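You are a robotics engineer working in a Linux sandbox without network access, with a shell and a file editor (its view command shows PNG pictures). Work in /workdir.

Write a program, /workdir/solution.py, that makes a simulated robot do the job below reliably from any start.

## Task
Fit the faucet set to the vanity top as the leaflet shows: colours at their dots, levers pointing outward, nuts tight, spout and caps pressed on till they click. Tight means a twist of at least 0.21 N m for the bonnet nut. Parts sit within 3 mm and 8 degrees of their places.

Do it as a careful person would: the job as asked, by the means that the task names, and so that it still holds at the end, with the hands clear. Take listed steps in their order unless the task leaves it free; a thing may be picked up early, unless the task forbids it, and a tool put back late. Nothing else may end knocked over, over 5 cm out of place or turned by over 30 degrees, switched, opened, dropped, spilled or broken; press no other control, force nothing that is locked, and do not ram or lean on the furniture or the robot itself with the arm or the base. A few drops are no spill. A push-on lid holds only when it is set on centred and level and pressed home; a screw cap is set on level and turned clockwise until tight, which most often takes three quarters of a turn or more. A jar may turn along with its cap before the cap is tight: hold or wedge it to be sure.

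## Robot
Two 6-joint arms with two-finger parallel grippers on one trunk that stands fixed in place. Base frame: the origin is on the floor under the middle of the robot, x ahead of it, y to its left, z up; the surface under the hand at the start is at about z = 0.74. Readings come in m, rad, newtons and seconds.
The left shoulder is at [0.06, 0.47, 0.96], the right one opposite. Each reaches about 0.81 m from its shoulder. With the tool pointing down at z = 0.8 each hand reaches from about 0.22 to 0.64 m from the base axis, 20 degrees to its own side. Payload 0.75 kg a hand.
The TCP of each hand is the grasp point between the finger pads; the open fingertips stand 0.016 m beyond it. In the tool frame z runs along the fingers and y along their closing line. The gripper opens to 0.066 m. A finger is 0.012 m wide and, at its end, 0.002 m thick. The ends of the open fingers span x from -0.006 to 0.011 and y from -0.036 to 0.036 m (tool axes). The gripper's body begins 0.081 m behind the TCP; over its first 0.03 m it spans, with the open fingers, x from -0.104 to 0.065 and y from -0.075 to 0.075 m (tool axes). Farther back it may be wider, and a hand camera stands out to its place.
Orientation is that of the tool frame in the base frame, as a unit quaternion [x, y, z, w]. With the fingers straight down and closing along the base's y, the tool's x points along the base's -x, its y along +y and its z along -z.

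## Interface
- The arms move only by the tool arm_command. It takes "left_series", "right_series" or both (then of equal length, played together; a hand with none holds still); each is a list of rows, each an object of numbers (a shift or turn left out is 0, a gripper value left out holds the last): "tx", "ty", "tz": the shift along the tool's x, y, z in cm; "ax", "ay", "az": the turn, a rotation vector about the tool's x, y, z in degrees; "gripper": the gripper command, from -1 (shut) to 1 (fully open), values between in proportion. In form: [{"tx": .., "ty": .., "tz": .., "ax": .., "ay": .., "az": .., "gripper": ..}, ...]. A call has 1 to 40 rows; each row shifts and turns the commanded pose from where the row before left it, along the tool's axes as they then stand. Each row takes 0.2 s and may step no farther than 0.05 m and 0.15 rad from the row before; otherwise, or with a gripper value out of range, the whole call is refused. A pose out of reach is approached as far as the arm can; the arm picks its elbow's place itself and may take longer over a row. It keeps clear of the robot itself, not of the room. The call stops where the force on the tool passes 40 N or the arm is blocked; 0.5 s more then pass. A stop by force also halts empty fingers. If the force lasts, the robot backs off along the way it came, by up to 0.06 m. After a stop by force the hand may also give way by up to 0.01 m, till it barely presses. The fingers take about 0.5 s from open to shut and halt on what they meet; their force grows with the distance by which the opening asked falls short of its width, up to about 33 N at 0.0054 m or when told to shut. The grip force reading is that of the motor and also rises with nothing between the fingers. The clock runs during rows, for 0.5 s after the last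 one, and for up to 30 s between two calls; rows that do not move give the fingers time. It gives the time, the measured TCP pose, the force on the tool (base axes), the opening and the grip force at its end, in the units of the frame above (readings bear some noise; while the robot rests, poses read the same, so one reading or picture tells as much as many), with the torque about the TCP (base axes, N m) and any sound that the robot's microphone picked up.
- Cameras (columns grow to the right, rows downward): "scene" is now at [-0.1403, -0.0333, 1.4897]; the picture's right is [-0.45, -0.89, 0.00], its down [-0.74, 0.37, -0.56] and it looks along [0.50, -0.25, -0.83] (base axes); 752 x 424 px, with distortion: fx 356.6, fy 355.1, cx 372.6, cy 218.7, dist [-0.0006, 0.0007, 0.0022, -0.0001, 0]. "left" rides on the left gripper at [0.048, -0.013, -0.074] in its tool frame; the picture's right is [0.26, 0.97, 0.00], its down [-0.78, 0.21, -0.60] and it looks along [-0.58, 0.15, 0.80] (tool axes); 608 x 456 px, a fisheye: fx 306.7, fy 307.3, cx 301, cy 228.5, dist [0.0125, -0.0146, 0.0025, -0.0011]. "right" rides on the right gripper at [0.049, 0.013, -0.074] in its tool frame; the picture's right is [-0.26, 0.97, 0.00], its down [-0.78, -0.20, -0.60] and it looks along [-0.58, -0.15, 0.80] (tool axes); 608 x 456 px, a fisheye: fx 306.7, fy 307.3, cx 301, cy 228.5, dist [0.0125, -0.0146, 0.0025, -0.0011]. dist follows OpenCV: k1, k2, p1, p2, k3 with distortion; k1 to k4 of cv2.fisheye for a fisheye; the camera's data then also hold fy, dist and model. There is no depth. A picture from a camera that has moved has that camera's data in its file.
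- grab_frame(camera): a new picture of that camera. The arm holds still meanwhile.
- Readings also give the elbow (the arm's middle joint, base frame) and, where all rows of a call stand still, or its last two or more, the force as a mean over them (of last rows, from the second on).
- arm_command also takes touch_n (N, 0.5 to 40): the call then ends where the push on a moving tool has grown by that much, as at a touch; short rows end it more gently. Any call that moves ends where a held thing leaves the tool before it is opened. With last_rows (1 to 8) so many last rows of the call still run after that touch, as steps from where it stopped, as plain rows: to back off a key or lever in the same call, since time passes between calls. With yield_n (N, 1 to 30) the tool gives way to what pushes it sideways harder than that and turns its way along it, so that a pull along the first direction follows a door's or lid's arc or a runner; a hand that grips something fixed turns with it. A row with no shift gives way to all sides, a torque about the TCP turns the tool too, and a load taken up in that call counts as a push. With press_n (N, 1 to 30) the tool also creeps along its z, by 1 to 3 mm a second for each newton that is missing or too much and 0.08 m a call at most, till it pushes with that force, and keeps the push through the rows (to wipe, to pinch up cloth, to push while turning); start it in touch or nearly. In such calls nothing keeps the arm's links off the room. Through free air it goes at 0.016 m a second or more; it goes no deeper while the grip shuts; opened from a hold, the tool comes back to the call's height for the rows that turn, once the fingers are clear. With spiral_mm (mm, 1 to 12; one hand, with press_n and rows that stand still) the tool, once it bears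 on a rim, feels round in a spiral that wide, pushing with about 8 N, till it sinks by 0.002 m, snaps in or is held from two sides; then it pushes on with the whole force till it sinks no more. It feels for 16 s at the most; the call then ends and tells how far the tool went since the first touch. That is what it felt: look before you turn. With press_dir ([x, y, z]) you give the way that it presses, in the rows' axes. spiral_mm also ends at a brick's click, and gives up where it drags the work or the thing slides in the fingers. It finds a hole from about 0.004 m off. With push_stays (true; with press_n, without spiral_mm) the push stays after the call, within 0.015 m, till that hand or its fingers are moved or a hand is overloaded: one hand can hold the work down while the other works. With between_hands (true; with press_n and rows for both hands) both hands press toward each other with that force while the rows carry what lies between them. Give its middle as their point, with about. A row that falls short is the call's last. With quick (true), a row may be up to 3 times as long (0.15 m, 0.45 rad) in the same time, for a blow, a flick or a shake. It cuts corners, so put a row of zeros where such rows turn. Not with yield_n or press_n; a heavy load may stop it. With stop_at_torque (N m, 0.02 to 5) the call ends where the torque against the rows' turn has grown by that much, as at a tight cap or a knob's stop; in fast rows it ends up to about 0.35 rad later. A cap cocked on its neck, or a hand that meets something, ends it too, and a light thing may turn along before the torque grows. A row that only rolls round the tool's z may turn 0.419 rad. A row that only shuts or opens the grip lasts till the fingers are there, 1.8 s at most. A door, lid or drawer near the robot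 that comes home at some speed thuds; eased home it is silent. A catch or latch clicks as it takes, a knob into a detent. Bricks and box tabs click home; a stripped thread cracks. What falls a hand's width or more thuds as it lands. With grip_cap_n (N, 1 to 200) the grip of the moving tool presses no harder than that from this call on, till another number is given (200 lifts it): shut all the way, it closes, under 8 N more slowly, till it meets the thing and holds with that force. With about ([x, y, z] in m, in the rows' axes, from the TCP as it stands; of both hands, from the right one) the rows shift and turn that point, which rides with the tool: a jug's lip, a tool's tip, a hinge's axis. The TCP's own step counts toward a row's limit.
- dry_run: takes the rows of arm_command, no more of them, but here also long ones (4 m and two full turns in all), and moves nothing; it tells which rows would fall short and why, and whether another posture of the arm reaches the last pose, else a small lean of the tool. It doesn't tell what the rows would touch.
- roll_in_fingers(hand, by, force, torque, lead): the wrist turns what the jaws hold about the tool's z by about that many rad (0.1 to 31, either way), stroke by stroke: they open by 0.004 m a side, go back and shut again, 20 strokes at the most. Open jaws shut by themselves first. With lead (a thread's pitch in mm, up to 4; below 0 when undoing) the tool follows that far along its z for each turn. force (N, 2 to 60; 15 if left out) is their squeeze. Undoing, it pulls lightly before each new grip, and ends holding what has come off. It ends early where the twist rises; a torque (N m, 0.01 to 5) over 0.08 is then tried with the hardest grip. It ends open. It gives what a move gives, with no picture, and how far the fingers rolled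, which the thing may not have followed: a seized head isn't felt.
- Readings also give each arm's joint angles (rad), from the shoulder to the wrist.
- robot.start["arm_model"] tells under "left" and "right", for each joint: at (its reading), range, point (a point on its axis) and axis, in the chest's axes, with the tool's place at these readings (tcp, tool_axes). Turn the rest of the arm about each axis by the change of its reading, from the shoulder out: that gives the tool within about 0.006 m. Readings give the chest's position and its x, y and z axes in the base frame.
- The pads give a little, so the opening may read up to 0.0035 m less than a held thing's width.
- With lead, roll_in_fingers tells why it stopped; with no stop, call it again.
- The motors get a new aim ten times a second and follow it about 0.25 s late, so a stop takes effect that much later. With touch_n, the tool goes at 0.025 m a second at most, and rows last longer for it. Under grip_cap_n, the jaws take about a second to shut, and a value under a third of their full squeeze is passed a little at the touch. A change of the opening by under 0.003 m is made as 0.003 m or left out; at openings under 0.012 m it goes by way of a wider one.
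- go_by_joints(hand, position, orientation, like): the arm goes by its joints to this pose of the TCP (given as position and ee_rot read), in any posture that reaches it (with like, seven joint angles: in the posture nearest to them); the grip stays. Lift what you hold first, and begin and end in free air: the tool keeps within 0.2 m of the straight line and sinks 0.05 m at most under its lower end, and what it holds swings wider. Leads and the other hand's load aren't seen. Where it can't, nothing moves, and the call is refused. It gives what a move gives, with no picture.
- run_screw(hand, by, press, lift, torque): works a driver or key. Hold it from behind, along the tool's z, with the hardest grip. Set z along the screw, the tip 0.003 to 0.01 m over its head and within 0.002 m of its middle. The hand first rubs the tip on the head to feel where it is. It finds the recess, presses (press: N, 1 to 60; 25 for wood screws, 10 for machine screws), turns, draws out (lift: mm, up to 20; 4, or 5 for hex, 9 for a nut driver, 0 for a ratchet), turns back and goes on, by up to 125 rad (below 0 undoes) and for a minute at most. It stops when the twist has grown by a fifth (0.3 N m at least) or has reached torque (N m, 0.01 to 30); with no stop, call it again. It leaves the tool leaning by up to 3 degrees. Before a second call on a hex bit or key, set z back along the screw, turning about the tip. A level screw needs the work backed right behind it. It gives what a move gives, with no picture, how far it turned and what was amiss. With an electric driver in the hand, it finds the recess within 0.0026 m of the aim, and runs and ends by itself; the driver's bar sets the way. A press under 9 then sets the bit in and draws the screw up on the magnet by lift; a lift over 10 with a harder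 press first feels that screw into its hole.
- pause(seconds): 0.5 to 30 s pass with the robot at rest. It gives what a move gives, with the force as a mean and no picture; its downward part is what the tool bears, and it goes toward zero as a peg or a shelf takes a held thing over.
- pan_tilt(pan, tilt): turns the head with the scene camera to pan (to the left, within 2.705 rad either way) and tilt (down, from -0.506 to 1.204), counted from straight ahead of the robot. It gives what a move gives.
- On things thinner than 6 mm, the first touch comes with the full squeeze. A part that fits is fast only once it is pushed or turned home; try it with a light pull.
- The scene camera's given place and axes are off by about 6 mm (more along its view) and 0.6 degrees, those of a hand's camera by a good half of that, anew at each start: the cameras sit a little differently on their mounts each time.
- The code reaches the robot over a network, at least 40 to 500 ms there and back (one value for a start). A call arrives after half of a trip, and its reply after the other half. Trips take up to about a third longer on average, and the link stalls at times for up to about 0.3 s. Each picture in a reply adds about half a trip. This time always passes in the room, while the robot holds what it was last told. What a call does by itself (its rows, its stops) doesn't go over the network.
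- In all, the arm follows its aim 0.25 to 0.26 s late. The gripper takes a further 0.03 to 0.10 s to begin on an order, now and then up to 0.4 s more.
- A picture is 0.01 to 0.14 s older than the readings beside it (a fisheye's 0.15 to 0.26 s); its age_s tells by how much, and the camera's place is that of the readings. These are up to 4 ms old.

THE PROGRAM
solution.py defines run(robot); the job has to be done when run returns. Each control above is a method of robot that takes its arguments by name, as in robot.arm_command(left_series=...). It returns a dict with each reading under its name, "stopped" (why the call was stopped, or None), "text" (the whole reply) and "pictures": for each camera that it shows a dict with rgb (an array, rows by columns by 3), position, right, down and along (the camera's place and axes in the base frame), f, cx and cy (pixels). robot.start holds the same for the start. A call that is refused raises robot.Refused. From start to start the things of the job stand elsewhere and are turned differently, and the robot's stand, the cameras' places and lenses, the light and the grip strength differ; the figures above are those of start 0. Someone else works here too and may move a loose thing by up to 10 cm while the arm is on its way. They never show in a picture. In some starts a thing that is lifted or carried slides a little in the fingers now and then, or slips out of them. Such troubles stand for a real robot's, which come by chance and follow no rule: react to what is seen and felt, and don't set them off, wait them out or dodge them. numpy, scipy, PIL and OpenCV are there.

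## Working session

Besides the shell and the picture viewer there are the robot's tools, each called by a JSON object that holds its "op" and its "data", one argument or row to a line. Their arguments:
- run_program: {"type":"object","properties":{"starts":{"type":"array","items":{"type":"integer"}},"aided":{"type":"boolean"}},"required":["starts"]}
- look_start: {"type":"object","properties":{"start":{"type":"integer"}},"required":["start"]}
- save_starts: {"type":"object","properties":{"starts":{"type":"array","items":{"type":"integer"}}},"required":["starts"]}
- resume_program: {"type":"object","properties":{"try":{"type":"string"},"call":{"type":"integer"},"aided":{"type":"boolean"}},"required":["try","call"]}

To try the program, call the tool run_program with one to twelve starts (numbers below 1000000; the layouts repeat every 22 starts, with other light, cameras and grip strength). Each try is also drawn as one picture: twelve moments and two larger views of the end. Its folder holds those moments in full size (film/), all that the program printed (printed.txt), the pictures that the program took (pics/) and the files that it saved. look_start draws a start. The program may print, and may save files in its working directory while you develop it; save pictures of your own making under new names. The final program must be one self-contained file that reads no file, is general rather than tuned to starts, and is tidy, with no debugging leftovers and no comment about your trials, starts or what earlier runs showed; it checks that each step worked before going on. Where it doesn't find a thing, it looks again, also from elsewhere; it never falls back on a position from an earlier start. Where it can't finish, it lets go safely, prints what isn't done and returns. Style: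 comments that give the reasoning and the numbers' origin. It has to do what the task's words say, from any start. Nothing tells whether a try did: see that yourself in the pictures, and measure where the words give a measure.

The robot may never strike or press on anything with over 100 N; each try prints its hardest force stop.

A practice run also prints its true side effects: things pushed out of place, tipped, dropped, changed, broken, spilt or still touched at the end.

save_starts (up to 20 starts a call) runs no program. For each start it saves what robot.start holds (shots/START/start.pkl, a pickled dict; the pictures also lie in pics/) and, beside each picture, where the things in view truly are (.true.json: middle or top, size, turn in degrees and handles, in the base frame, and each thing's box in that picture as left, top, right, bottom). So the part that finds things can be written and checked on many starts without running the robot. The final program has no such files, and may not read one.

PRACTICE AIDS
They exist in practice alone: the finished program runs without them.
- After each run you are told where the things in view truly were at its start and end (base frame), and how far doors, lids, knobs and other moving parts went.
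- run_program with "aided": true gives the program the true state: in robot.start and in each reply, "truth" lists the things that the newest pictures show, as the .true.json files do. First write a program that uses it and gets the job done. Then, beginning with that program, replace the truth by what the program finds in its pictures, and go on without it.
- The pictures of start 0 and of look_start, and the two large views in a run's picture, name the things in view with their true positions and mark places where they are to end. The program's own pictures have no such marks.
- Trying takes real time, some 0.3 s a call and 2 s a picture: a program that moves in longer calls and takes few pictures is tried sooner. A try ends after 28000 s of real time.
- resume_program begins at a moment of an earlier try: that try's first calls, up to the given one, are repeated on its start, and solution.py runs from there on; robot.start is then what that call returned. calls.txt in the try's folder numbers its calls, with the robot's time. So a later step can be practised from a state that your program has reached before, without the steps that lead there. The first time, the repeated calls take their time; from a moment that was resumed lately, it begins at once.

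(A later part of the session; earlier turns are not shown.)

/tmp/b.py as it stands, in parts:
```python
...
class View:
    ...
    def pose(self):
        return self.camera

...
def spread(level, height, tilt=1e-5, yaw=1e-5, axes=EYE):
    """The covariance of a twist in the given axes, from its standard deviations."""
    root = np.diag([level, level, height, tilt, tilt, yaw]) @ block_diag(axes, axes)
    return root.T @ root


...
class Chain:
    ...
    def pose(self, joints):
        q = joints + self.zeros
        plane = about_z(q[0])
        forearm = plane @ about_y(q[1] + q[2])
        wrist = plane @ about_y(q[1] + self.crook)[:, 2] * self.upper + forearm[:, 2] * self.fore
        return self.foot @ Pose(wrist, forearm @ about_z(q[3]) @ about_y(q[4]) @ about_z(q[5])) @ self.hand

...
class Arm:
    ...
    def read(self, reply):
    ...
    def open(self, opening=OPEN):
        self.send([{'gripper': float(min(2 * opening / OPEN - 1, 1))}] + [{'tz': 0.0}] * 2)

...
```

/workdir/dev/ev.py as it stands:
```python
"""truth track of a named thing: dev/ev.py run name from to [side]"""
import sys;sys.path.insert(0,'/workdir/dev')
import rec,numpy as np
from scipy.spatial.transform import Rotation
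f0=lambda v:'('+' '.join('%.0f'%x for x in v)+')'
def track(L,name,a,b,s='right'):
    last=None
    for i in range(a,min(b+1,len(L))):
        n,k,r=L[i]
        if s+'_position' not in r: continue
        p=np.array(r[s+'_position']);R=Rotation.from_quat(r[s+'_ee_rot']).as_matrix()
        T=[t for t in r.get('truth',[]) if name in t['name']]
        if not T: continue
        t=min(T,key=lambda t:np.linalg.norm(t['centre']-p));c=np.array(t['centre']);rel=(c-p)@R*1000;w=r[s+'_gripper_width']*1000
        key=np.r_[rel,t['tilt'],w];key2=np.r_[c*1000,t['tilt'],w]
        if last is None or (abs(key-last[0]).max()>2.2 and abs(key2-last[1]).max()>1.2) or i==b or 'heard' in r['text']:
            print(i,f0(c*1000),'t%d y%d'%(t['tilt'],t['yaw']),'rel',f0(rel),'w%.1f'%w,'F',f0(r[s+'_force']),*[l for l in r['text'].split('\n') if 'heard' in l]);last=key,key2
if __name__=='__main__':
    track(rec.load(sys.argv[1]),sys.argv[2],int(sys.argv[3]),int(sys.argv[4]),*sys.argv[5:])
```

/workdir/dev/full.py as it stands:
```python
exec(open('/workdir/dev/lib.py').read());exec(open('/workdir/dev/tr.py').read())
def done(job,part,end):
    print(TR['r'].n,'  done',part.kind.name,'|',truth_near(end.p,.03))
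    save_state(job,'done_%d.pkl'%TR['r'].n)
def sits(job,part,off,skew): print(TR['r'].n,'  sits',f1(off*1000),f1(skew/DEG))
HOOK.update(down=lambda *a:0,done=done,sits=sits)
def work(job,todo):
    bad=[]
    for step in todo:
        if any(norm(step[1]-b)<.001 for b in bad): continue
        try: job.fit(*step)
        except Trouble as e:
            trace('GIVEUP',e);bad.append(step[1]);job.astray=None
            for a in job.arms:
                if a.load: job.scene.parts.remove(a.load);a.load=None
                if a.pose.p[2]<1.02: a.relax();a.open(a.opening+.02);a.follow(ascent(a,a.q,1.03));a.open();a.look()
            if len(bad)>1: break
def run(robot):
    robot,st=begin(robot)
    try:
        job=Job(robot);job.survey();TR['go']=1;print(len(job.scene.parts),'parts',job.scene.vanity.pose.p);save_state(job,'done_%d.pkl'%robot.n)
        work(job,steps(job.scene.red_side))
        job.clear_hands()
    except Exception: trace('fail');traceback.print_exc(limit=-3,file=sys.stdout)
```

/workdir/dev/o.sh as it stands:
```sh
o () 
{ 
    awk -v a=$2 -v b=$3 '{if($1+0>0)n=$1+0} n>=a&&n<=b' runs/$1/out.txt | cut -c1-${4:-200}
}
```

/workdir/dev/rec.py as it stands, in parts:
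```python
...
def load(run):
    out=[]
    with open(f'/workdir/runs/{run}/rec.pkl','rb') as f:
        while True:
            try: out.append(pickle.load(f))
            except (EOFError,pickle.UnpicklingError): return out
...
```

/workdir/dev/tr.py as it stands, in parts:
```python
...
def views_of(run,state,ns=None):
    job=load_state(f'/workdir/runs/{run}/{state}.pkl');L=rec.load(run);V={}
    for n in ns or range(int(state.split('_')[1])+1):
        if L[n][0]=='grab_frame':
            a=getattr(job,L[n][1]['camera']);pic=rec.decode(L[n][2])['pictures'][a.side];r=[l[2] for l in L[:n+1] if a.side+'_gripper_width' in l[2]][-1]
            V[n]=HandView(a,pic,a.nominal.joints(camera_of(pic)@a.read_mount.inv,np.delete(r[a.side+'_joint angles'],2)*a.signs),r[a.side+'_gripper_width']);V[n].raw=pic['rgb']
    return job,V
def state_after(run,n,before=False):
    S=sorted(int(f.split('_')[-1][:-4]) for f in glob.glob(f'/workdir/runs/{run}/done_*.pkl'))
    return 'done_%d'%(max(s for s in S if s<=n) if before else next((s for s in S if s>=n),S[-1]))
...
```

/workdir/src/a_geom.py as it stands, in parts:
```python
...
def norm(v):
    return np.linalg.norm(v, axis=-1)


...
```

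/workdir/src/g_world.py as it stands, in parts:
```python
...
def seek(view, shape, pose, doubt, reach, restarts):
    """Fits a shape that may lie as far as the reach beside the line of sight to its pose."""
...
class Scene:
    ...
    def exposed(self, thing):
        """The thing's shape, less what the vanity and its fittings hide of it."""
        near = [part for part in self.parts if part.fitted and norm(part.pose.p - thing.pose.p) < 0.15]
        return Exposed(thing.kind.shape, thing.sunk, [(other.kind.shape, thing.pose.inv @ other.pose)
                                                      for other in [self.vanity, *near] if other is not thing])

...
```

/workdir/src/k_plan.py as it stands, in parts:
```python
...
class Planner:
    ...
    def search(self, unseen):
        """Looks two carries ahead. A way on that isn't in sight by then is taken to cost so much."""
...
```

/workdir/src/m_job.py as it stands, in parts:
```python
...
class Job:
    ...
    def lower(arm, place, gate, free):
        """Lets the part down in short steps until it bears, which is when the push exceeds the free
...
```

```bash
cd /workdir; . dev/o.sh; o 032_start83 735 960 190 | grep -v "vanity"; python3 dev/ev.py 032_start83 lever 735 960
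```

```text
735   sight handle bell 0.70/1.00 (1.6 -0.4 -0.7)
735   sits (1.9 -0.3 -0.7) (-0.2 1.0 -0.0)
735   done handle bell | cartridge (478 -352 867) t0 y-153.0; bell (479 -352 856) t0 y-49.0; ring (479 -352 829) t0 y12.0; nut (478 -352 853) t0 y5.0
735 PLAN lever (499 -521 757) cost (0.6) t84 right g0 tilt 0/0 q (-0.1 0.6 1.7 -0.1 0.8 1.5) (0.7 0.7 1.1 -0.1 1.3 -1.0) to (477 -144 879)
738   sight lever 0.60/1.00 (0.3 -1.1 0.9)
743   ease (-0.5 0.6 0.0)1 745   shut 22.9 of 23.6 19.1
749   hand 0.62/0.76 (3.6 0.2 10.3) d (-0.7 0.2 -0.9) rot (0.2 -0.5 -0.5) w22.9
752   ease (-0.4 1.8 0.6)1  756   lower 4 free 0.7 max 1.8 (-0.5 0.5 25.7)0 (-0.1 0.6 24.0)0 (-0.5 -0.0 22.7)4
756   wiggle (-0.6 -0.0 22.6)4 (-0.9 -0.2 22.5)2 (-0.8 -0.3 22.4)4 (-0.7 -0.1 22.2)7 (-0.1 3.8 21.7)2 (-1.3 1.6 19.6)1 
 764   lower 3 free 0.7 max 2.7 (-1.3 1.6 19.6)1 (-1.4 1.6 18.9)3 (-1.5 2.3 17.5)6
764   wiggle (-1.6 2.4 16.9)2 (-2.0 2.1 17.0)2 (-1.9 2.0 16.9)5 (-1.7 2.1 16.8)6 (-1.7 2.1 16.9)5 (-1.5 2.0 16.8)5 
 770   lower 1 free 4.8 max 2.5 (-1.5 2.0 16.8)5
770   wiggle (-1.9 1.9 17.2)-3 (-2.0 1.7 17.4)-2 (-1.8 1.6 17.2)1 (-1.6 1.6 17.1)6 (-1.2 1.7 17.0)8 (-1.3 1.7 17.0)5 
 777   lower 1 free 4.6 max 2.1 (-1.3 1.7 17.0)5
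777   hand 0.57/0.70 (3.5 -0.2 10.2) d (-0.1 -0.4 -0.1) rot (-1.0 24.1 -5.4) w22.4
781   ease (0.2 -0.6 -1.5)-0  786   lower 5 free -0.2 max 0.8 (0.0 -0.8 22.1)0 (-0.4 -0.3 21.4)2 (-0.3 -0.1 21.1)4
786   wiggle (-0.7 -0.1 20.1)0 (-0.6 -0.4 18.7)1 
 792   lower 6 free 1.2 max 1.3 (-1.2 -0.2 2.6)1 (-1.2 -0.3 0.3)1 (-0.9 -0.2 -0.4)3
798   sight lever 0.49/1.00 (0.5 -2.4 1.8)
798   sits (3.4 -2.2 1.4) (-0.7 0.7 -5.7)
800   sight lever 0.49/1.00 (-0.0 1.0 -1.3)
800   sits (3.4 -1.5 0.4) (-0.3 0.7 -5.8)
802   sight lever 0.38/1.00 (0.2 0.9 0.1)
802   FAIL the lever does not sit right
Trying again, as the lever does not sit right.
802 PLAN lever (478 -146 880) cost (0.6) t95 right g0 tilt 0/0 q (0.7 0.7 1.1 -0.1 1.4 -0.8) (0.7 0.7 1.1 -0.1 1.3 -1.0) to (477 -144 879)
805   sight lever 0.45/1.00 (0.3 0.9 -0.3)
811   ease (-0.4 -0.1 -1.4)1 813   shut 22.4 of 23.6 18.0
814   FAIL the lever slipped out of the fingers
Trying again, as the lever slipped out of the fingers.
823   hunt lever 0.00/0.57(514 -264 835 90) 0.00/0.52(513 -71 833 0) 0.00/0.51(515 -71 833 0)
829   hunt lever 0.00/0.44(525 -222 835 90) 0.00/0.42(524 -278 835 90) 0.00/0.41(524 -220 835 90)
835   hunt lever 0.00/0.34(253 -292 835 90) 0.00/0.31(266 -285 833 0) 0.00/0.32(272 -287 835 90)
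841   hunt lever 0.00/0.46(568 -337 769 90) 0.00/0.43(564 -380 769 90) 0.00/0.42(522 -299 835 90)
848   hunt lever 0.00/0.60(497 -121 899 5) 0.00/0.56(497 -121 909 5) 0.00/0.54(497 -121 894 5)
855   hunt lever 0.00/0.57(500 -92 835 90) 0.00/0.55(501 -75 833 180) 0.00/0.53(491 -103 835 90)
855   sight lever 0.65/1.00 (0.2 0.1 -0.6)
855   sight lever 0.42/1.00 (1.2 0.9 -2.2)
855   sight lever 0.40/1.00 (1.3 -1.2 0.3)
855 PLAN lever (516 -63 835) cost (inf) t249 
855 PLAN lever (516 -63 835) cost (inf) t250 
855 PLAN lever (516 -63 835) cost (35.7) t250 right g4 tilt -90/74 q (0.8 0.8 1.0 -0.1 1.1 -0.3) (-0.8 0.4 2.1 -0.1 0.5 0.1) to (328 -753 753)
858   sight lever 0.55/1.00 (0.5 0.4 -1.3)
866   shut 12.5 of 12.0 22.2
869   hand 0.22/0.53 (5.6 0.5 13.4) d (0.4 0.5 -4.0) rot (-0.1 6.3 -0.5) w12.5
873   ease (-0.4 0.6 -0.3)1  880   lower 5 free 0.7 max 1.4 (-0.9 0.8 -1.5)1 (-0.7 0.5 -3.7)1 (1.1 -0.9 -5.2)1
880 PLAN lever (329 -754 753) cost (inf) t255 
880 PLAN lever (329 -754 753) cost (inf) t256 
880 PLAN lever (329 -754 753) cost (10.8) t258 right g4 tilt -22/-43 q (-0.3 0.6 2.2 -1.3 0.8 -2.0) (0.5 0.6 1.7 -0.6 1.5 0.5) to (388 -417 825)
884   sight lever 0.28/0.73 (-5.9 2.0 1.3)
884   FAIL the lever is not where it was
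Trying again, as the lever is not where it was.
892   hunt lever 0.00/0.78(324 -738 748 180) 0.00/0.78(324 -738 748 180) 0.00/0.70(324 -738 748 0)
898   hunt lever 0.00/0.75(325 -739 748 180) 0.00/0.74(325 -739 748 180) 0.00/0.65(324 -739 748 0)
898   sight lever 0.69/1.00 (0.6 2.1 -2.2)
898   sight lever 0.62/1.00 (-0.4 -1.6 1.2)
898   sight lever 0.71/1.00 (0.6 -0.2 0.5)
898 PLAN lever (349 -757 755) cost (18.0) t314 right g4 tilt -135/0 q (-0.9 0.5 2.4 -0.3 -0.7 0.0) (-1.0 0.8 1.5 0.3 1.5 0.3) to (310 -735 752)
901   sight lever 0.63/0.75 (0.0 -0.1 1.5)
907   ease (-0.8 0.7 -0.3)1 909   shut 22.9 of 23.6 19.1
912   hand 0.62/0.72 (3.6 -0.5 12.3) d (0.2 -0.5 -1.0) rot (1.5 -0.1 2.1) w22.9
916   ease (-0.1 0.7 0.4)1  921   lower 3 free 0.7 max 0.8 (-0.1 0.7 4.4)1 (-0.1 0.8 1.0)1 (0.4 -0.3 -0.1)8
921 PLAN lever (310 -735 752) cost (inf) t319 
921 PLAN lever (310 -735 752) cost (4.8) t320 right g0 tilt -32/0 q (-0.3 0.6 2.4 1.2 -1.0 -0.2) (0.1 0.5 1.7 -0.0 1.4 0.0) to (388 -417 825)
924   sight lever 0.08/0.71 (9.1 1.3 -2.9)
924   FAIL the lever is not where it was
Trying again, as the lever is not where it was.
930   hunt lever 0.00/0.72(284 -698 748 180) 0.00/0.71(284 -698 748 180) 0.00/0.66(286 -700 748 0)
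936   hunt lever 0.00/0.71(286 -699 748 180) 0.00/0.71(285 -698 748 180) 0.00/0.65(285 -698 748 0)
936   sight lever 0.70/1.00 (-0.6 -0.5 -2.9)
936   sight lever 0.57/1.00 (-0.2 -1.5 1.6)
936   sight lever 0.62/1.00 (0.8 -0.6 0.8)
936 PLAN lever (315 -693 755) cost (inf) t373 
936 PLAN lever (315 -693 755) cost (inf) t374 
936 PLAN lever (315 -693 755) cost (inf) t374 
936   FAIL the lever lies where no hand can grip it
Trying again, as the lever lies where no hand can grip it.
942   hunt lever 0.00/0.77(286 -700 746 177) 0.00/0.77(285 -698 746 177) 0.00/0.77(285 -697 748 177)
948   hunt lever 0.00/0.71(285 -698 746 177) 0.00/0.71(285 -697 748 177) 0.00/0.71(285 -695 746 177)
948   sight lever 0.73/1.00 (1.8 -1.3 -2.5)
948   sight lever 0.63/1.00 (-1.8 2.2 1.1)
948   sight lever 0.57/1.00 (-2.2 0.6 1.4)
948 PLAN lever (316 -693 754) cost (inf) t435 
948 PLAN lever (316 -693 754) cost (inf) t436 
948 PLAN lever (316 -693 754) cost (inf) t437 
948   FAIL the lever lies where no hand can grip it
Trying again, as the lever lies where no hand can grip it.
954   hunt lever 0.00/0.78(286 -699 744 176) 0.00/0.77(285 -699 746 179) 0.00/0.77(285 -698 749 175)
960   hunt lever 0.00/0.73(287 -702 744 176) 0.00/0.73(285 -699 749 175) 0.00/0.73(285 -695 744 176)
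960   sight lever 0.73/1.00 (-0.6 0.2 -1.5)
960   sight lever 0.62/1.00 (1.3 -1.8 1.6)
960   sight lever 0.57/1.00 (-0.0 -1.5 1.7)
960 PLAN lever (315 -692 753) cost (inf) t494 
960 PLAN lever (315 -692 753) cost (inf) t495 
960 PLAN lever (315 -692 753) cost (inf) t495 
960   fail
Traceback (most recent call last):
  File "/workdir/src/m_job.py", line 379, in place
    self.set_on(self.fetch(part, goal))
                ~~~~~~~~~~^^^^^^^^^^^^
  File "/workdir/src/m_job.py", line 255, in fetch
    carry = Planner(self.scene, part, goal, self.misses).next_carry()
  File "/workdir/src/k_plan.py", line 200, in next_carry
    raise Astray(self.part, self.part.middle, 'lies where no hand can grip it')   # or it was seen amiss
    ^^^^^^^^^^^^^^^^^^^^^^^^^^^^^^^^^^^^^^^^^^^^^^^^^^^^^^^^^^^^^^^^^^^^^^^^^^^
<run_path>.Astray: the lever lies where no hand can grip it

During handling of the above exception, another exception occurred:

Traceback (most recent call last):
  File "/workdir/src/m_job.py", line 435, in fit
    part = self.persist(self.place, kind, home)
  File "/workdir/src/m_job.py", line 405, in persist
    trace('FAIL', trouble)
    ~~~~~^^^^^^^^^^^^^^^^^
  File "<string>", line 15, in trace
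RuntimeError: too many: the lever lies where no hand can grip it
736 (495 -555 766) t2 y-95 rel (113 -175 166) w65.8 F (8 1 -2)
739 (495 -555 766) t2 y-95 rel (-29 -3 42) w40.0 F (-3 0 2)
745 (496 -555 766) t1 y-94 rel (-28 -4 15) w22.9 F (3 -0 1)
747 (518 -179 926) t3 y63 rel (-23 -3 13) w22.9 F (-14 -10 -4)
760 (483 -116 898) t22 y83 rel (-20 -5 22) w22.9 F (-4 -2 3)
764 (484 -119 893) t24 y77 rel (-18 -7 22) w22.4 F (10 12 9)
769 (483 -119 893) t27 y78 rel (-18 -6 22) w22.4 F (4 11 10)
776 (512 -151 923) t23 y72 rel (-18 -8 22) w22.4 F (8 6 4)
778 (487 -121 925) t2 y71 rel (-20 -12 16) w22.4 F (14 9 -1)
794 (487 -120 886) t4 y71 rel (-20 -12 19) w39.4 F (3 2 1)
797 (487 -120 886) t4 y71 rel (2 3 77) w66.0 F (-4 -2 0)
806 (487 -120 886) t4 y71 rel (-23 -2 45) w38.9 F (-13 -11 -3)
813 (489 -121 888) t4 y69 rel (-17 -9 12) w22.4 F (2 2 1)
814 (503 -74 833) t180 y-106 rel (-69 -8 101) w0.0 F (8 8 3)
816 (503 -74 833) t180 y-106 rel (-73 -14 88) w40.0 F (-4 -2 1)
818 (503 -74 833) t180 y-106 rel (-100 -2 214) w66.0 F (-8 -6 -3)
842 (575 -562 766) t2 y-95 rel (-258 -80 333) w66.0 F (8 -0 5)
850 (503 -74 833) t180 y-106 rel (3 61 200) w66.0 F (-4 -4 0)
859 (503 -74 833) t180 y-106 rel (5 8 55) w19.8 F (2 2 2)
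865 (510 -77 833) t179 y-125 rel (-1 -7 17) w12.5 F (-2 -1 -0)
868 (319 -731 762) t164 y139 rel (-8 1 16) w12.5 F (1 -1 2)
874 (322 -738 755) t167 y140 rel (-8 1 16) w12.3 F (-2 2 5)
879 (324 -741 748) t180 y142 rel (-8 -1 17) w20.5 F (2 -1 1)
887 (324 -741 748) t180 y142 rel (-15 14 222) w66.0 F (2 -1 -4)
899 (324 -741 748) t180 y142 rel (6 3 144) w40.0 F (4 -3 -0)
909 (323 -741 748) t180 y140 rel (29 -11 -6) w22.9 F (-2 2 0)
911 (309 -729 801) t88 y-43 rel (28 12 -15) w22.9 F (-6 9 4)
920 (284 -700 748) t180 y-170 rel (32 -10 30) w39.8 F (1 -3 -2)
922 (284 -700 748) t180 y-170 rel (-34 -15 110) w66.0 F (-0 -1 -6)
```

```bash
cd /workdir; cat > dev/t7.py <<'EOF'
import sys,glob,re;sys.path.insert(0,'/workdir/dev')
import rec,numpy as np
from scipy.spatial.transform import Rotation
for d in sorted(sum((glob.glob(f'/workdir/runs/{a}*') for a in sys.argv[1:]),[])):
    T=open(d+'/out.txt').read();L=None
    for m in re.finditer(r'PLAN lever \((\d+) (-\d+) 75\d\) [^\n]*tilt (\S+) [^\n]*to \((\d+) (-?\d+) 87\d\)\n(.*?)(?=PLAN|\Z)',T,re.S):
        b=m[6];lo=re.search(r'(\d+) +lower[^\n]*(\([^()]*\)-?\d+)\n',b)
        if not lo: continue
        L=L or rec.load(d.split('/')[-1]);n=int(lo[1]);e=re.findall(r'(\d+) +ease',b);n0=int(e[-1])
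        def tr(n):
            r=L[n][2];p=np.array(r['right_position']);g=lambda w:min([t for t in r['truth'] if w in t['name']],key=lambda t:np.linalg.norm(t['centre']-p),default=None)
            return g('lever'),g('cartridge') or g('bell')
        l,c=tr(n0+2);a=np.radians(l['yaw']);h=np.array(l['centre'])-.0302*np.array([np.cos(a),np.sin(a),0])
        print(d[-11:].replace('start',''),m[3].ljust(7),'wig',b.count('wiggle'),'hands',b.count('hand '),lo[2].ljust(20),'true t%d y%d'%(l['tilt'],l['yaw']),np.round((h-c['centre'])[:2]*1000) if c else '',re.search(r'd (\([^()]*\) rot \([^()]*\))',b)[1],'FAIL'*('FAIL' in b))
EOF
python3 dev/t7.py 029 030 032
```

```text
029_23 -8/0    wig 2 hands 1 (2.1 0.9 19.3)3      true t1 y90 [-1.  2.] (-1.1 -0.5 1.4) rot (0.1 -0.0 -1.4) FAIL
029_23 0/0     wig 1 hands 1 (0.5 0.4 4.6)4       true t4 y-90 [-1.  0.] (0.0 -0.0 -1.6) rot (0.0 0.2 -1.2) 
029_25 8/0     wig 0 hands 1 (0.6 1.3 -1.0)4      true t4 y91 [ 1. -1.] (0.4 -0.1 0.2) rot (0.0 6.1 0.7) 
029_25 0/0     wig 0 hands 1 (0.4 0.4 -0.9)4      true t3 y-90 [ 0. -1.] (-0.1 -0.2 -0.0) rot (-0.1 -0.0 -0.6) 
029_26 0/-28   wig 0 hands 1 (0.6 0.4 -1.0)3      true t3 y-89 [-1. -1.] (0.7 -0.4 0.1) rot (-0.2 1.3 2.0) 
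029_28 0/20    wig 1 hands 1 (0.5 -1.4 5.3)5      true t4 y90 [0. 2.] (0.9 0.0 -1.5) rot (0.1 0.5 -0.7) 
029_28 8/0     wig 0 hands 1 (0.4 1.3 -3.1)7      true t2 y-91 [ 1. -1.] (-1.3 -0.5 2.2) rot (-0.2 0.3 -0.7) 
029_29 -16/0   wig 0 hands 1 (1.8 -0.4 -0.7)7     true t2 y90 [-1.  1.] (0.3 -0.1 -0.4) rot (-0.1 0.6 -0.2) 
029_29 8/0     wig 0 hands 1 (1.4 -1.0 -1.3)7     true t3 y-89 [-2.  1.] (-1.7 -0.2 -1.5) rot (-0.2 5.4 -0.4) 
029_30 8/0     wig 4 hands 2 (0.1 0.4 23.5)6      true t3 y91 [ 3. -1.] (-0.4 0.4 -3.1) rot (0.2 -0.6 -0.0) 
029_30 8/0     wig 0 hands 1 (0.5 0.2 0.7)4       true t3 y-90 [-1.  0.] (-0.3 0.6 -2.9) rot (0.0 -0.5 0.6) 
029_32 8/0     wig 0 hands 1 (0.4 -0.3 -0.6)5     true t3 y91 [ 2. -0.] (0.6 0.0 -1.2) rot (0.1 -0.2 -0.6) 
029_32 0/0     wig 0 hands 1 (0.9 0.9 0.9)3       true t4 y-90 [-1. -1.] (0.5 -0.2 0.2) rot (0.0 0.0 -1.3) 
029_33 8/0     wig 1 hands 1 (0.6 -0.6 21.3)5     true t2 y91 [-0.  2.] (1.2 -0.1 -1.5) rot (-0.1 0.9 -0.4) 
029_33 0/0     wig 0 hands 1 (1.4 -1.2 -0.3)3     true t4 y-91 [-1.  1.] (-2.1 -0.1 -0.4) rot (-0.1 5.2 -0.9) 
029_35 8/0     wig 0 hands 1 (-1.1 1.4 -1.1)4     true t4 y91 [ 1. -0.] (-2.5 -0.2 1.5) rot (0.2 4.8 1.2) 
029_35 0/-20   wig 3 hands 1 (0.4 0.5 20.0)4      true t4 y-90 [ 1. -1.] (-0.8 -0.4 -0.5) rot (-0.1 0.6 0.8) 
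029_38 0/0     wig 0 hands 1 (0.2 0.7 -0.5)5      true t2 y91 [ 1. -1.] (-0.4 0.0 -0.3) rot (-0.1 1.0 0.0) 
029_38 0/-20   wig 1 hands 1 (2.5 1.5 7.1)6       true t4 y-90 [-2. -3.] (-0.2 -0.2 -1.0) rot (0.1 0.2 1.4) 
030_44 8/0     wig 0 hands 1 (0.6 1.0 -0.2)5      true t2 y91 [ 1. -1.] (1.6 0.0 -0.9) rot (-0.1 0.4 -1.3) 
030_44 -8/0    wig 0 hands 1 (-0.2 -0.6 -0.7)5    true t3 y-90 [1. 0.] (0.9 -0.1 -0.2) rot (0.5 5.4 -5.7) 
030_46 0/0     wig 0 hands 1 (0.1 0.1 0.2)5       true t3 y-90 [ 0. -1.] (-0.7 0.3 -1.2) rot (0.1 -0.1 0.1) 
030_47 8/0     wig 1 hands 1 (-0.5 0.9 2.9)3      true t3 y92 [ 2. -0.] (-1.2 -0.1 -0.3) rot (-0.1 4.7 -0.2) 
030_47 0/0     wig 1 hands 1 (-1.0 0.5 5.3)4      true t3 y-90 [ 2. -2.] (-1.8 0.0 -0.6) rot (0.0 1.2 -0.6) 
030_48 0/-28   wig 1 hands 1 (1.0 0.7 5.4)5       true t4 y-91 [-0. -1.] (0.4 -0.4 0.2) rot (-0.1 1.6 2.4) 
030_49 -8/0    wig 0 hands 1 (1.5 -1.3 -1.3)4     true t2 y90 [0. 3.] (1.8 -0.2 -0.3) rot (0.1 1.0 -0.7) 
030_49 0/0     wig 1 hands 1 (0.3 -0.0 21.0)7     true t3 y-90 [0. 1.] (0.1 -0.1 0.4) rot (0.1 0.3 0.5) 
030_51 16/0    wig 0 hands 1 (0.1 0.6 -0.6)4      true t3 y90 [ 1. -1.] (-1.1 -0.0 1.7) rot (0.3 -0.6 -0.1) 
030_51 8/0     wig 0 hands 1 (0.4 0.8 -0.9)4      true t2 y-90 [ 0. -1.] (-1.7 -0.3 1.7) rot (-0.2 0.5 -0.3) 
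030_58 -16/0   wig 0 hands 1 (1.5 -1.3 -1.2)3     true t2 y90 [-1.  2.] (0.3 -0.2 0.1) rot (-0.1 0.6 0.0) 
030_58 0/-20   wig 0 hands 1 (0.4 -0.3 -1.2)3     true t3 y-90 [0. 1.] (0.9 -0.3 -0.3) rot (-0.1 0.8 1.5) 
030_59 8/0     wig 1 hands 1 (-0.4 0.9 10.1)6     true t6 y90 [ 1. -1.] (-1.4 -0.1 1.1) rot (0.4 -0.1 0.3) 
030_59 8/0     wig 1 hands 1 (0.2 0.6 20.7)6      true t2 y-90 [ 2. -1.] (-0.7 -0.1 0.9) rot (0.2 0.8 0.1) 
030_62 0/0     wig 0 hands 1 (0.2 0.3 -0.2)3      true t2 y90 [ 0. -0.] (-0.4 -0.0 -0.4) rot (-0.0 0.7 -0.8) 
030_62 0/-20   wig 2 hands 1 (1.5 1.5 6.5)8       true t4 y-90 [ 0. -1.] (-0.7 -0.3 -0.5) rot (-0.1 0.4 0.9) 
030_63 0/0     wig 0 hands 1 (0.5 -0.3 0.1)5      true t1 y90 [-1.  1.] (1.7 0.1 -1.5) rot (0.2 -0.1 0.4) 
030_63 17/19   wig 1 hands 1 (0.4 0.8 3.5)3       true t4 y-90 [-1. -1.] (0.6 0.1 -0.9) rot (-0.6 0.3 1.0) 
032_66 0/0     wig 0 hands 1 (0.1 -0.4 -0.1)5     true t2 y91 [ 1. -0.] (0.2 0.1 0.0) rot (0.4 -0.1 0.0) 
032_66 24/0    wig 0 hands 1 (0.8 1.1 -2.4)7      true t2 y-90 [-1.  0.] (-0.6 -0.2 2.3) rot (-0.7 -0.6 -0.6) 
032_67 -16/0   wig 0 hands 1 (0.4 0.3 1.9)3       true t0 y90 [-1.  1.] (1.4 0.5 -3.3) rot (0.4 -0.2 -0.2) 
032_67 0/0     wig 1 hands 1 (0.3 2.1 7.1)3       true t5 y-90 [ 0. -2.] (-1.7 -0.9 1.1) rot (-0.2 0.2 0.3) 
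032_72 0/20    wig 3 hands 1 (0.8 -0.6 19.8)3     true t3 y89 [-1.  2.] (0.4 0.1 -0.7) rot (0.0 0.3 -1.0) 
032_72 8/0     wig 1 hands 1 (-0.4 -1.1 14.6)3    true t10 y-90 [0. 1.] (0.3 -0.8 14.6) rot (0.2 -20.4 1.1) 
032_74 8/0     wig 0 hands 1 (1.1 1.4 -1.0)4      true t1 y90 [-1. -1.] (2.2 -0.1 -1.6) rot (0.2 0.7 -0.3) 
032_74 0/0     wig 0 hands 1 (0.5 0.8 -0.6)5      true t3 y-90 [ 0. -1.] (0.5 0.1 -0.7) rot (0.2 0.1 -0.2) 
032_75 0/0     wig 0 hands 1 (-0.3 -0.5 0.8)5     true t3 y90 [ 0. -0.] (-0.9 0.3 -1.0) rot (0.2 -0.4 -1.6) 
032_75 0/0     wig 0 hands 1 (-0.5 0.5 -0.4)3     true t4 y-90 [1. 0.] (0.4 -0.0 -0.3) rot (0.1 -0.2 -0.3) 
032_76 8/0     wig 0 hands 1 (0.1 1.7 -0.6)4      true t3 y90 [ 0. -2.] (-0.4 -0.0 -0.6) rot (0.5 -0.2 0.4) 
032_76 0/0     wig 0 hands 1 (-0.1 1.6 -0.8)3     true t3 y-91 [ 1. -2.] (-0.5 -0.0 -0.0) rot (0.1 0.5 -3.4) 
032_77 8/0     wig 0 hands 1 (0.7 -1.9 2.7)4      true t4 y91 [-0.  2.] (-1.2 -0.1 1.2) rot (-0.0 3.4 -0.3) 
032_77 8/0     wig 1 hands 1 (0.4 0.3 22.7)3      true t3 y-90 [2. 0.] (-0.2 -0.0 -0.5) rot (0.1 0.0 -0.4) 
032_78 8/0     wig 0 hands 1 (1.3 0.0 -1.6)6      true t0 y91 [-1. -0.] (0.4 -0.1 0.6) rot (0.1 0.7 -0.3) 
032_78 0/0     wig 0 hands 1 (0.8 0.4 -0.8)5      true t3 y-89 [-3.  0.] (0.4 -0.1 -0.1) rot (0.1 0.1 -0.8) 
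032_79 8/0     wig 0 hands 1 (-0.9 0.5 0.4)5      true t2 y90 [ 1. -1.] (-1.2 0.3 -0.6) rot (0.3 -0.4 0.3) 
032_79 0/-20   wig 0 hands 1 (-0.2 1.6 -0.9)5     true t2 y-91 [   1. -206.] (-1.1 -0.2 -0.8) rot (0.1 0.3 0.9) 
032_82 8/0     wig 1 hands 1 (-0.5 1.1 21.0)5     true t2 y90 [ 1. -0.] (-0.4 0.1 0.0) rot (0.1 -0.8 -0.2) 
032_82 0/-20   wig 9 hands 3 (0.9 0.7 11.2)3      true t5 y-88 [-0. -2.] (0.2 -0.3 -0.2) rot (-0.1 0.2 1.2) FAIL
032_83 0/0     wig 4 hands 2 (-0.5 -0.0 22.7)4    true t2 y71 [ 1. -1.] (-0.7 0.2 -0.9) rot (0.2 -0.5 -0.5) FAIL
032_87 8/0     wig 0 hands 1 (-0.2 0.2 0.3)5      true t3 y90 [ 0. -0.] (-0.8 0.2 0.1) rot (0.3 -0.6 -0.1) 
032_87 0/0     wig 0 hands 1 (-0.2 1.4 -1.2)5     true t2 y-89 [ 0. -2.] (-0.8 -0.2 0.2) rot (0.1 0.0 -0.6) 
```

```bash
cd /workdir; sed -e "s/^        print(d.*/        print('t%d'%l['tilt'],'span %.0f'%(np.ptp(l['foot_top_z'])*1000),'c %.0f'%((l['centre'][2]-l['foot_top_z'][0])*1000))/" dev/t7.py > /tmp/t.py; python3 /tmp/t.py 029 030 032 | sort | uniq -c; python3 - <<'EOF'
import sys;sys.path.insert(0,'/workdir/dev')
import rec
L=rec.load('032_start83')
for n in (736,744,745,746,747,752,755,756,757,758,759,760,761,762,763,764,797):
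    print(n,[{k:v for k,v in t.items() if k in ('centre','tilt','yaw','foot_top_z')or n==736} for t in L[n][2]['truth'] if 'lever' in t['name']][0],L[n][2].get('right_force'),L[n][2].get('right_position'))
EOF
```

```text
      1 t0 span 17 c 8
      1 t0 span 17 c 9
      1 t1 span 17 c 9
      1 t1 span 18 c 9
      1 t1 span 19 c 10
      1 t10 span 32 c 16
      6 t2 span 19 c 10
      6 t2 span 19 c 9
      5 t2 span 20 c 10
      2 t3 span 20 c 10
      8 t3 span 21 c 10
      9 t3 span 21 c 11
      2 t3 span 22 c 11
      1 t4 span 21 c 10
      3 t4 span 21 c 11
      6 t4 span 22 c 11
      1 t4 span 23 c 11
      2 t4 span 23 c 12
      2 t5 span 24 c 12
      1 t6 span 26 c 13
736 {'name': 'faucet lever', 'centre': [0.495, -0.555, 0.766], 'size': [0.084, 0.024, 0.016], 'yaw': -95.0, 'tilt': 2, 'foot_top_z': [0.756, 0.775]} [7.8, 1.3, -1.7] [0.4336, -0.3721, 0.9493]
744 {'centre': [0.495, -0.555, 0.766], 'yaw': -95.0, 'tilt': 2, 'foot_top_z': [0.756, 0.775]} [1.8, -0.5, 0.5] [0.4988, -0.5263, 0.7792]
745 {'centre': [0.496, -0.555, 0.766], 'yaw': -94.0, 'tilt': 1, 'foot_top_z': [0.756, 0.775]} [3.0, -0.4, 1.0] [0.4986, -0.5261, 0.779]
746 {'centre': [0.494, -0.555, 0.797], 'yaw': -94.0, 'tilt': 2, 'foot_top_z': [0.788, 0.807]} [-0.2, 0.0, -7.6] [0.4968, -0.5261, 0.8106]
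747 {'centre': [0.518, -0.179, 0.926], 'yaw': 63.0, 'tilt': 3, 'foot_top_z': [0.916, 0.937]} [-13.9, -9.8, -3.7] [0.5058, -0.1983, 0.9398]
752 {'centre': [0.479, -0.116, 0.915], 'yaw': 91.0, 'tilt': 3, 'foot_top_z': [0.905, 0.925]} [0.9, 1.5, 3.2] [0.4787, -0.1377, 0.9281]
755 {'centre': [0.478, -0.117, 0.908], 'yaw': 91.0, 'tilt': 4, 'foot_top_z': [0.897, 0.919]} [1.9, 1.7, 7.0] [0.4786, -0.1393, 0.9213]
756 {'centre': [0.478, -0.117, 0.908], 'yaw': 91.0, 'tilt': 4, 'foot_top_z': [0.897, 0.918]} [0.9, 1.0, 6.7] [0.4785, -0.1393, 0.9212]
757 {'centre': [0.478, -0.118, 0.907], 'yaw': 91.0, 'tilt': 4, 'foot_top_z': [0.896, 0.918]} [-7.2, -4.9, 2.0] [0.4783, -0.1394, 0.9211]
758 {'centre': [0.478, -0.118, 0.907], 'yaw': 91.0, 'tilt': 4, 'foot_top_z': [0.896, 0.918]} [-1.2, 0.2, 5.7] [0.4782, -0.1393, 0.9211]
759 {'centre': [0.478, -0.118, 0.907], 'yaw': 91.0, 'tilt': 5, 'foot_top_z': [0.895, 0.918]} [-12.1, -8.0, 4.5] [0.4783, -0.1391, 0.9209]
760 {'centre': [0.483, -0.116, 0.898], 'yaw': 83.0, 'tilt': 22, 'foot_top_z': [0.874, 0.922]} [-3.7, -2.0, 3.1] [0.4786, -0.1353, 0.9206]
761 {'centre': [0.481, -0.119, 0.896], 'yaw': 83.0, 'tilt': 23, 'foot_top_z': [0.871, 0.92]} [-9.9, -5.5, -0.4] [0.4776, -0.1373, 0.9184]
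762 {'centre': [0.481, -0.119, 0.895], 'yaw': 83.0, 'tilt': 23, 'foot_top_z': [0.871, 0.919]} [1.2, 2.5, 5.8] [0.4775, -0.1372, 0.9177]
763 {'centre': [0.483, -0.119, 0.894], 'yaw': 79.0, 'tilt': 24, 'foot_top_z': [0.868, 0.919]} [2.3, 3.9, 7.6] [0.4774, -0.1366, 0.9163]
764 {'centre': [0.484, -0.119, 0.893], 'yaw': 77.0, 'tilt': 24, 'foot_top_z': [0.868, 0.919]} [10.0, 12.1, 8.9] [0.4771, -0.1364, 0.9158]
797 {'centre': [0.487, -0.12, 0.886], 'yaw': 71.0, 'tilt': 4, 'foot_top_z': [0.875, 0.897]} [-4.3, -2.4, 0.2] [0.4864, -0.1524, 0.9564]
```

```bash
cd /workdir; grep -h -B1 "done lever" runs/030*/out.txt runs/032*/out.txt | grep -v "^--" | paste - - | sed -E 's/.*sits (\([^)]*\) \([^)]*\)).*lever \([^)]*\) (t[0-9]+ y[-0-9.]+).*/\1 \2/' | cut -c1-60 | paste - - - | head -20; cat > dev/t8.py <<'EOF'
exec(open('/workdir/dev/full.py').read())
import re as _re
for f in sorted(glob.glob('/workdir/runs/032_*/out.txt')):
    run=f.split('/')[-2];T=open(f).read();L=rec.load(run);o=[]
    for m in _re.finditer(r'PLAN lever \((\d+) (-\d+) 75\d\)[^\n]*\n(\d+) +sight lever',T):
        n=int(m[3]);job,V=views_of(run,state_after(run,n,True),[n]);v=V[n]
        p=min((p for p in job.scene.parts if p.kind is LEVER),key=lambda p:norm(p.pose.p[:2]*1000-[int(m[1]),int(m[2])]))
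        a=seek(v,job.scene.exposed(p),p.pose,spread(4*MM,2*MM,4*DEG,4*DEG,p.pose.R),6*MM,LEVER.restarts)
        o.append('peg prior %.1f free %.1f'%(-p.pose.R[2,0]/DEG,-a.pose.R[2,0]/DEG))
    print(run,*o)
EOF
python3 dev/t8.py
```

```text
763   sits (-0.4 -1.4 1.1) (-0.9 1.4 0.3)	763   done lever |	797   sits (-0.5 0.8 0.1) (1.6 1.5 0.1)	797   done lever | c	(-0.6 0.3 -0.2) (1.6 1.7 1.7) t4 y92.0
1003   sits (0.3 0.8 -0.8) (3.2 1.0 -0.2)	1003   done lever 	(-1.3 -1.3 0.3) (-1.5 1.4 1.9) t4 y92.0	747   sits (0.1 -0.1 0.6) (1.4 0.9 0.8)	747   done lever | c
968   sits (0.2 0.2 -0.3) (4.6 -0.1 -1.4)	968   done lever |	(-0.4 -0.1 1.3) (0.2 -0.2 -1.1) t4 y-91.0	(0.2 -0.6 -0.4) (-2.7 1.1 -0.4) t3 y90.0
968   sits (0.7 -0.3 0.9) (1.0 -0.1 1.0)	968   done lever | 	921   sits (0.3 -2.3 0.9) (-1.9 0.9 0.4)	921   done lever | 	(2.1 -1.1 0.4) (1.7 0.5 3.9) t4 y-86.0
(0.6 -1.3 -1.0) (2.2 -0.3 1.6) t3 y90.0	(0.4 -0.2 0.4) (-0.7 -0.1 0.5) t3 y-89.0	(0.4 -1.0 0.9) (-0.3 1.0 0.3) t3 y90.0
766   sits (0.6 -0.7 0.9) (0.8 -0.0 1.4)	766   done lever | 	709   sits (0.2 -0.1 -0.0) (1.8 -0.1 1.2)	709   done lever |	(-1.3 -0.6 1.0) (-1.9 -0.3 -0.7) t3 y-90.0
759   sits (-0.3 -0.3 -0.6) (-0.4 0.4 0.3)	759   done lever 	(0.2 1.1 0.3) (2.0 1.3 0.7) t3 y-89.0	760   sits (-0.2 -1.2 0.6) (0.2 1.5 0.0)	760   done lever | 
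793   sits (0.1 -0.3 1.1) (0.8 0.0 0.2)	793   done lever | c	933   sits (1.6 -1.1 -1.3) (2.9 0.5 -0.3)	933   done lever |	(0.3 -0.7 1.1) (-0.3 0.0 0.9) t4 y-89.0
803   sits (1.9 -0.9 -3.8) (-4.9 4.7 -0.9)	803   done lever 	839   sits (-0.2 -0.7 1.4) (-0.5 -0.3 -0.1)	839   done lever	759   sits (-0.3 -0.5 -0.0) (0.6 1.5 -0.1)	759   done lever 
(-0.2 1.0 0.4) (3.5 1.3 0.5) t4 y-90.0	794   sits (-0.0 -1.1 1.1) (-1.3 1.6 0.4)	794   done lever |	826   sits (0.1 -0.3 0.6) (0.9 0.5 0.7)	826   done lever | c
(-0.5 -0.2 -0.1) (0.5 1.4 0.1) t4 y90.0	778   sits (-0.9 -0.6 1.0) (0.9 -0.2 -0.7)	778   done lever 	(0.9 -0.6 -1.5) (3.9 1.0 0.2) t4 y90.0
776   sits (-0.3 -1.2 1.6) (1.5 -0.7 0.3)	776   done lever |	709   sits (-0.4 -1.0 0.3) (-1.2 1.0 0.4)	709   done lever |	(-0.4 -0.6 1.1) (0.5 -0.4 0.1) t3 y-89.0
759   sits (-0.4 -0.3 0.5) (0.3 1.1 0.3)	759   done lever | 	794   sits (-0.7 -0.3 1.2) (0.3 -0.2 -0.6)	794   done lever 	(-0.5 -1.3 0.6) (0.1 1.1 0.5) t4 y91.0
857   sits (-0.8 -0.5 1.5) (0.6 -0.3 -0.4)	857   done lever 	(0.0 -0.7 0.2) (-0.1 1.0 -0.2) t4 y90.0	789   sits (0.2 -1.0 1.9) (0.5 -0.6 0.8)	789   done lever | 
032_start66 peg prior 0.2 free 0.0 peg prior -0.1 free -1.3
032_start67 peg prior 0.3 free -0.1 peg prior -0.9 free -0.9
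032_start72 peg prior -0.5 free -2.6 peg prior 0.4 free -0.9
032_start74 peg prior 1.1 free 2.8 peg prior 0.0 free -0.1
032_start75 peg prior -0.6 free -0.2 peg prior -0.6 free 1.5
032_start76 peg prior 0.2 free -1.3 peg prior 0.4 free -1.0
032_start77 peg prior 0.7 free 0.9 peg prior 0.5 free -2.3
032_start78 peg prior 0.8 free 0.4 peg prior 0.1 free -1.8
032_start79 peg prior 0.2 free -0.4 peg prior 0.1 free -0.7
032_start82 peg prior 0.4 free 0.2 peg prior -0.5 free -1.5
032_start83 peg prior -0.1 free -0.4 peg prior -0.1 free -0.1 peg prior -0.1 free -0.1 peg prior -0.1 free -0.1
032_start87 peg prior 0.1 free -0.7 peg prior 0.1 free -1.4
```

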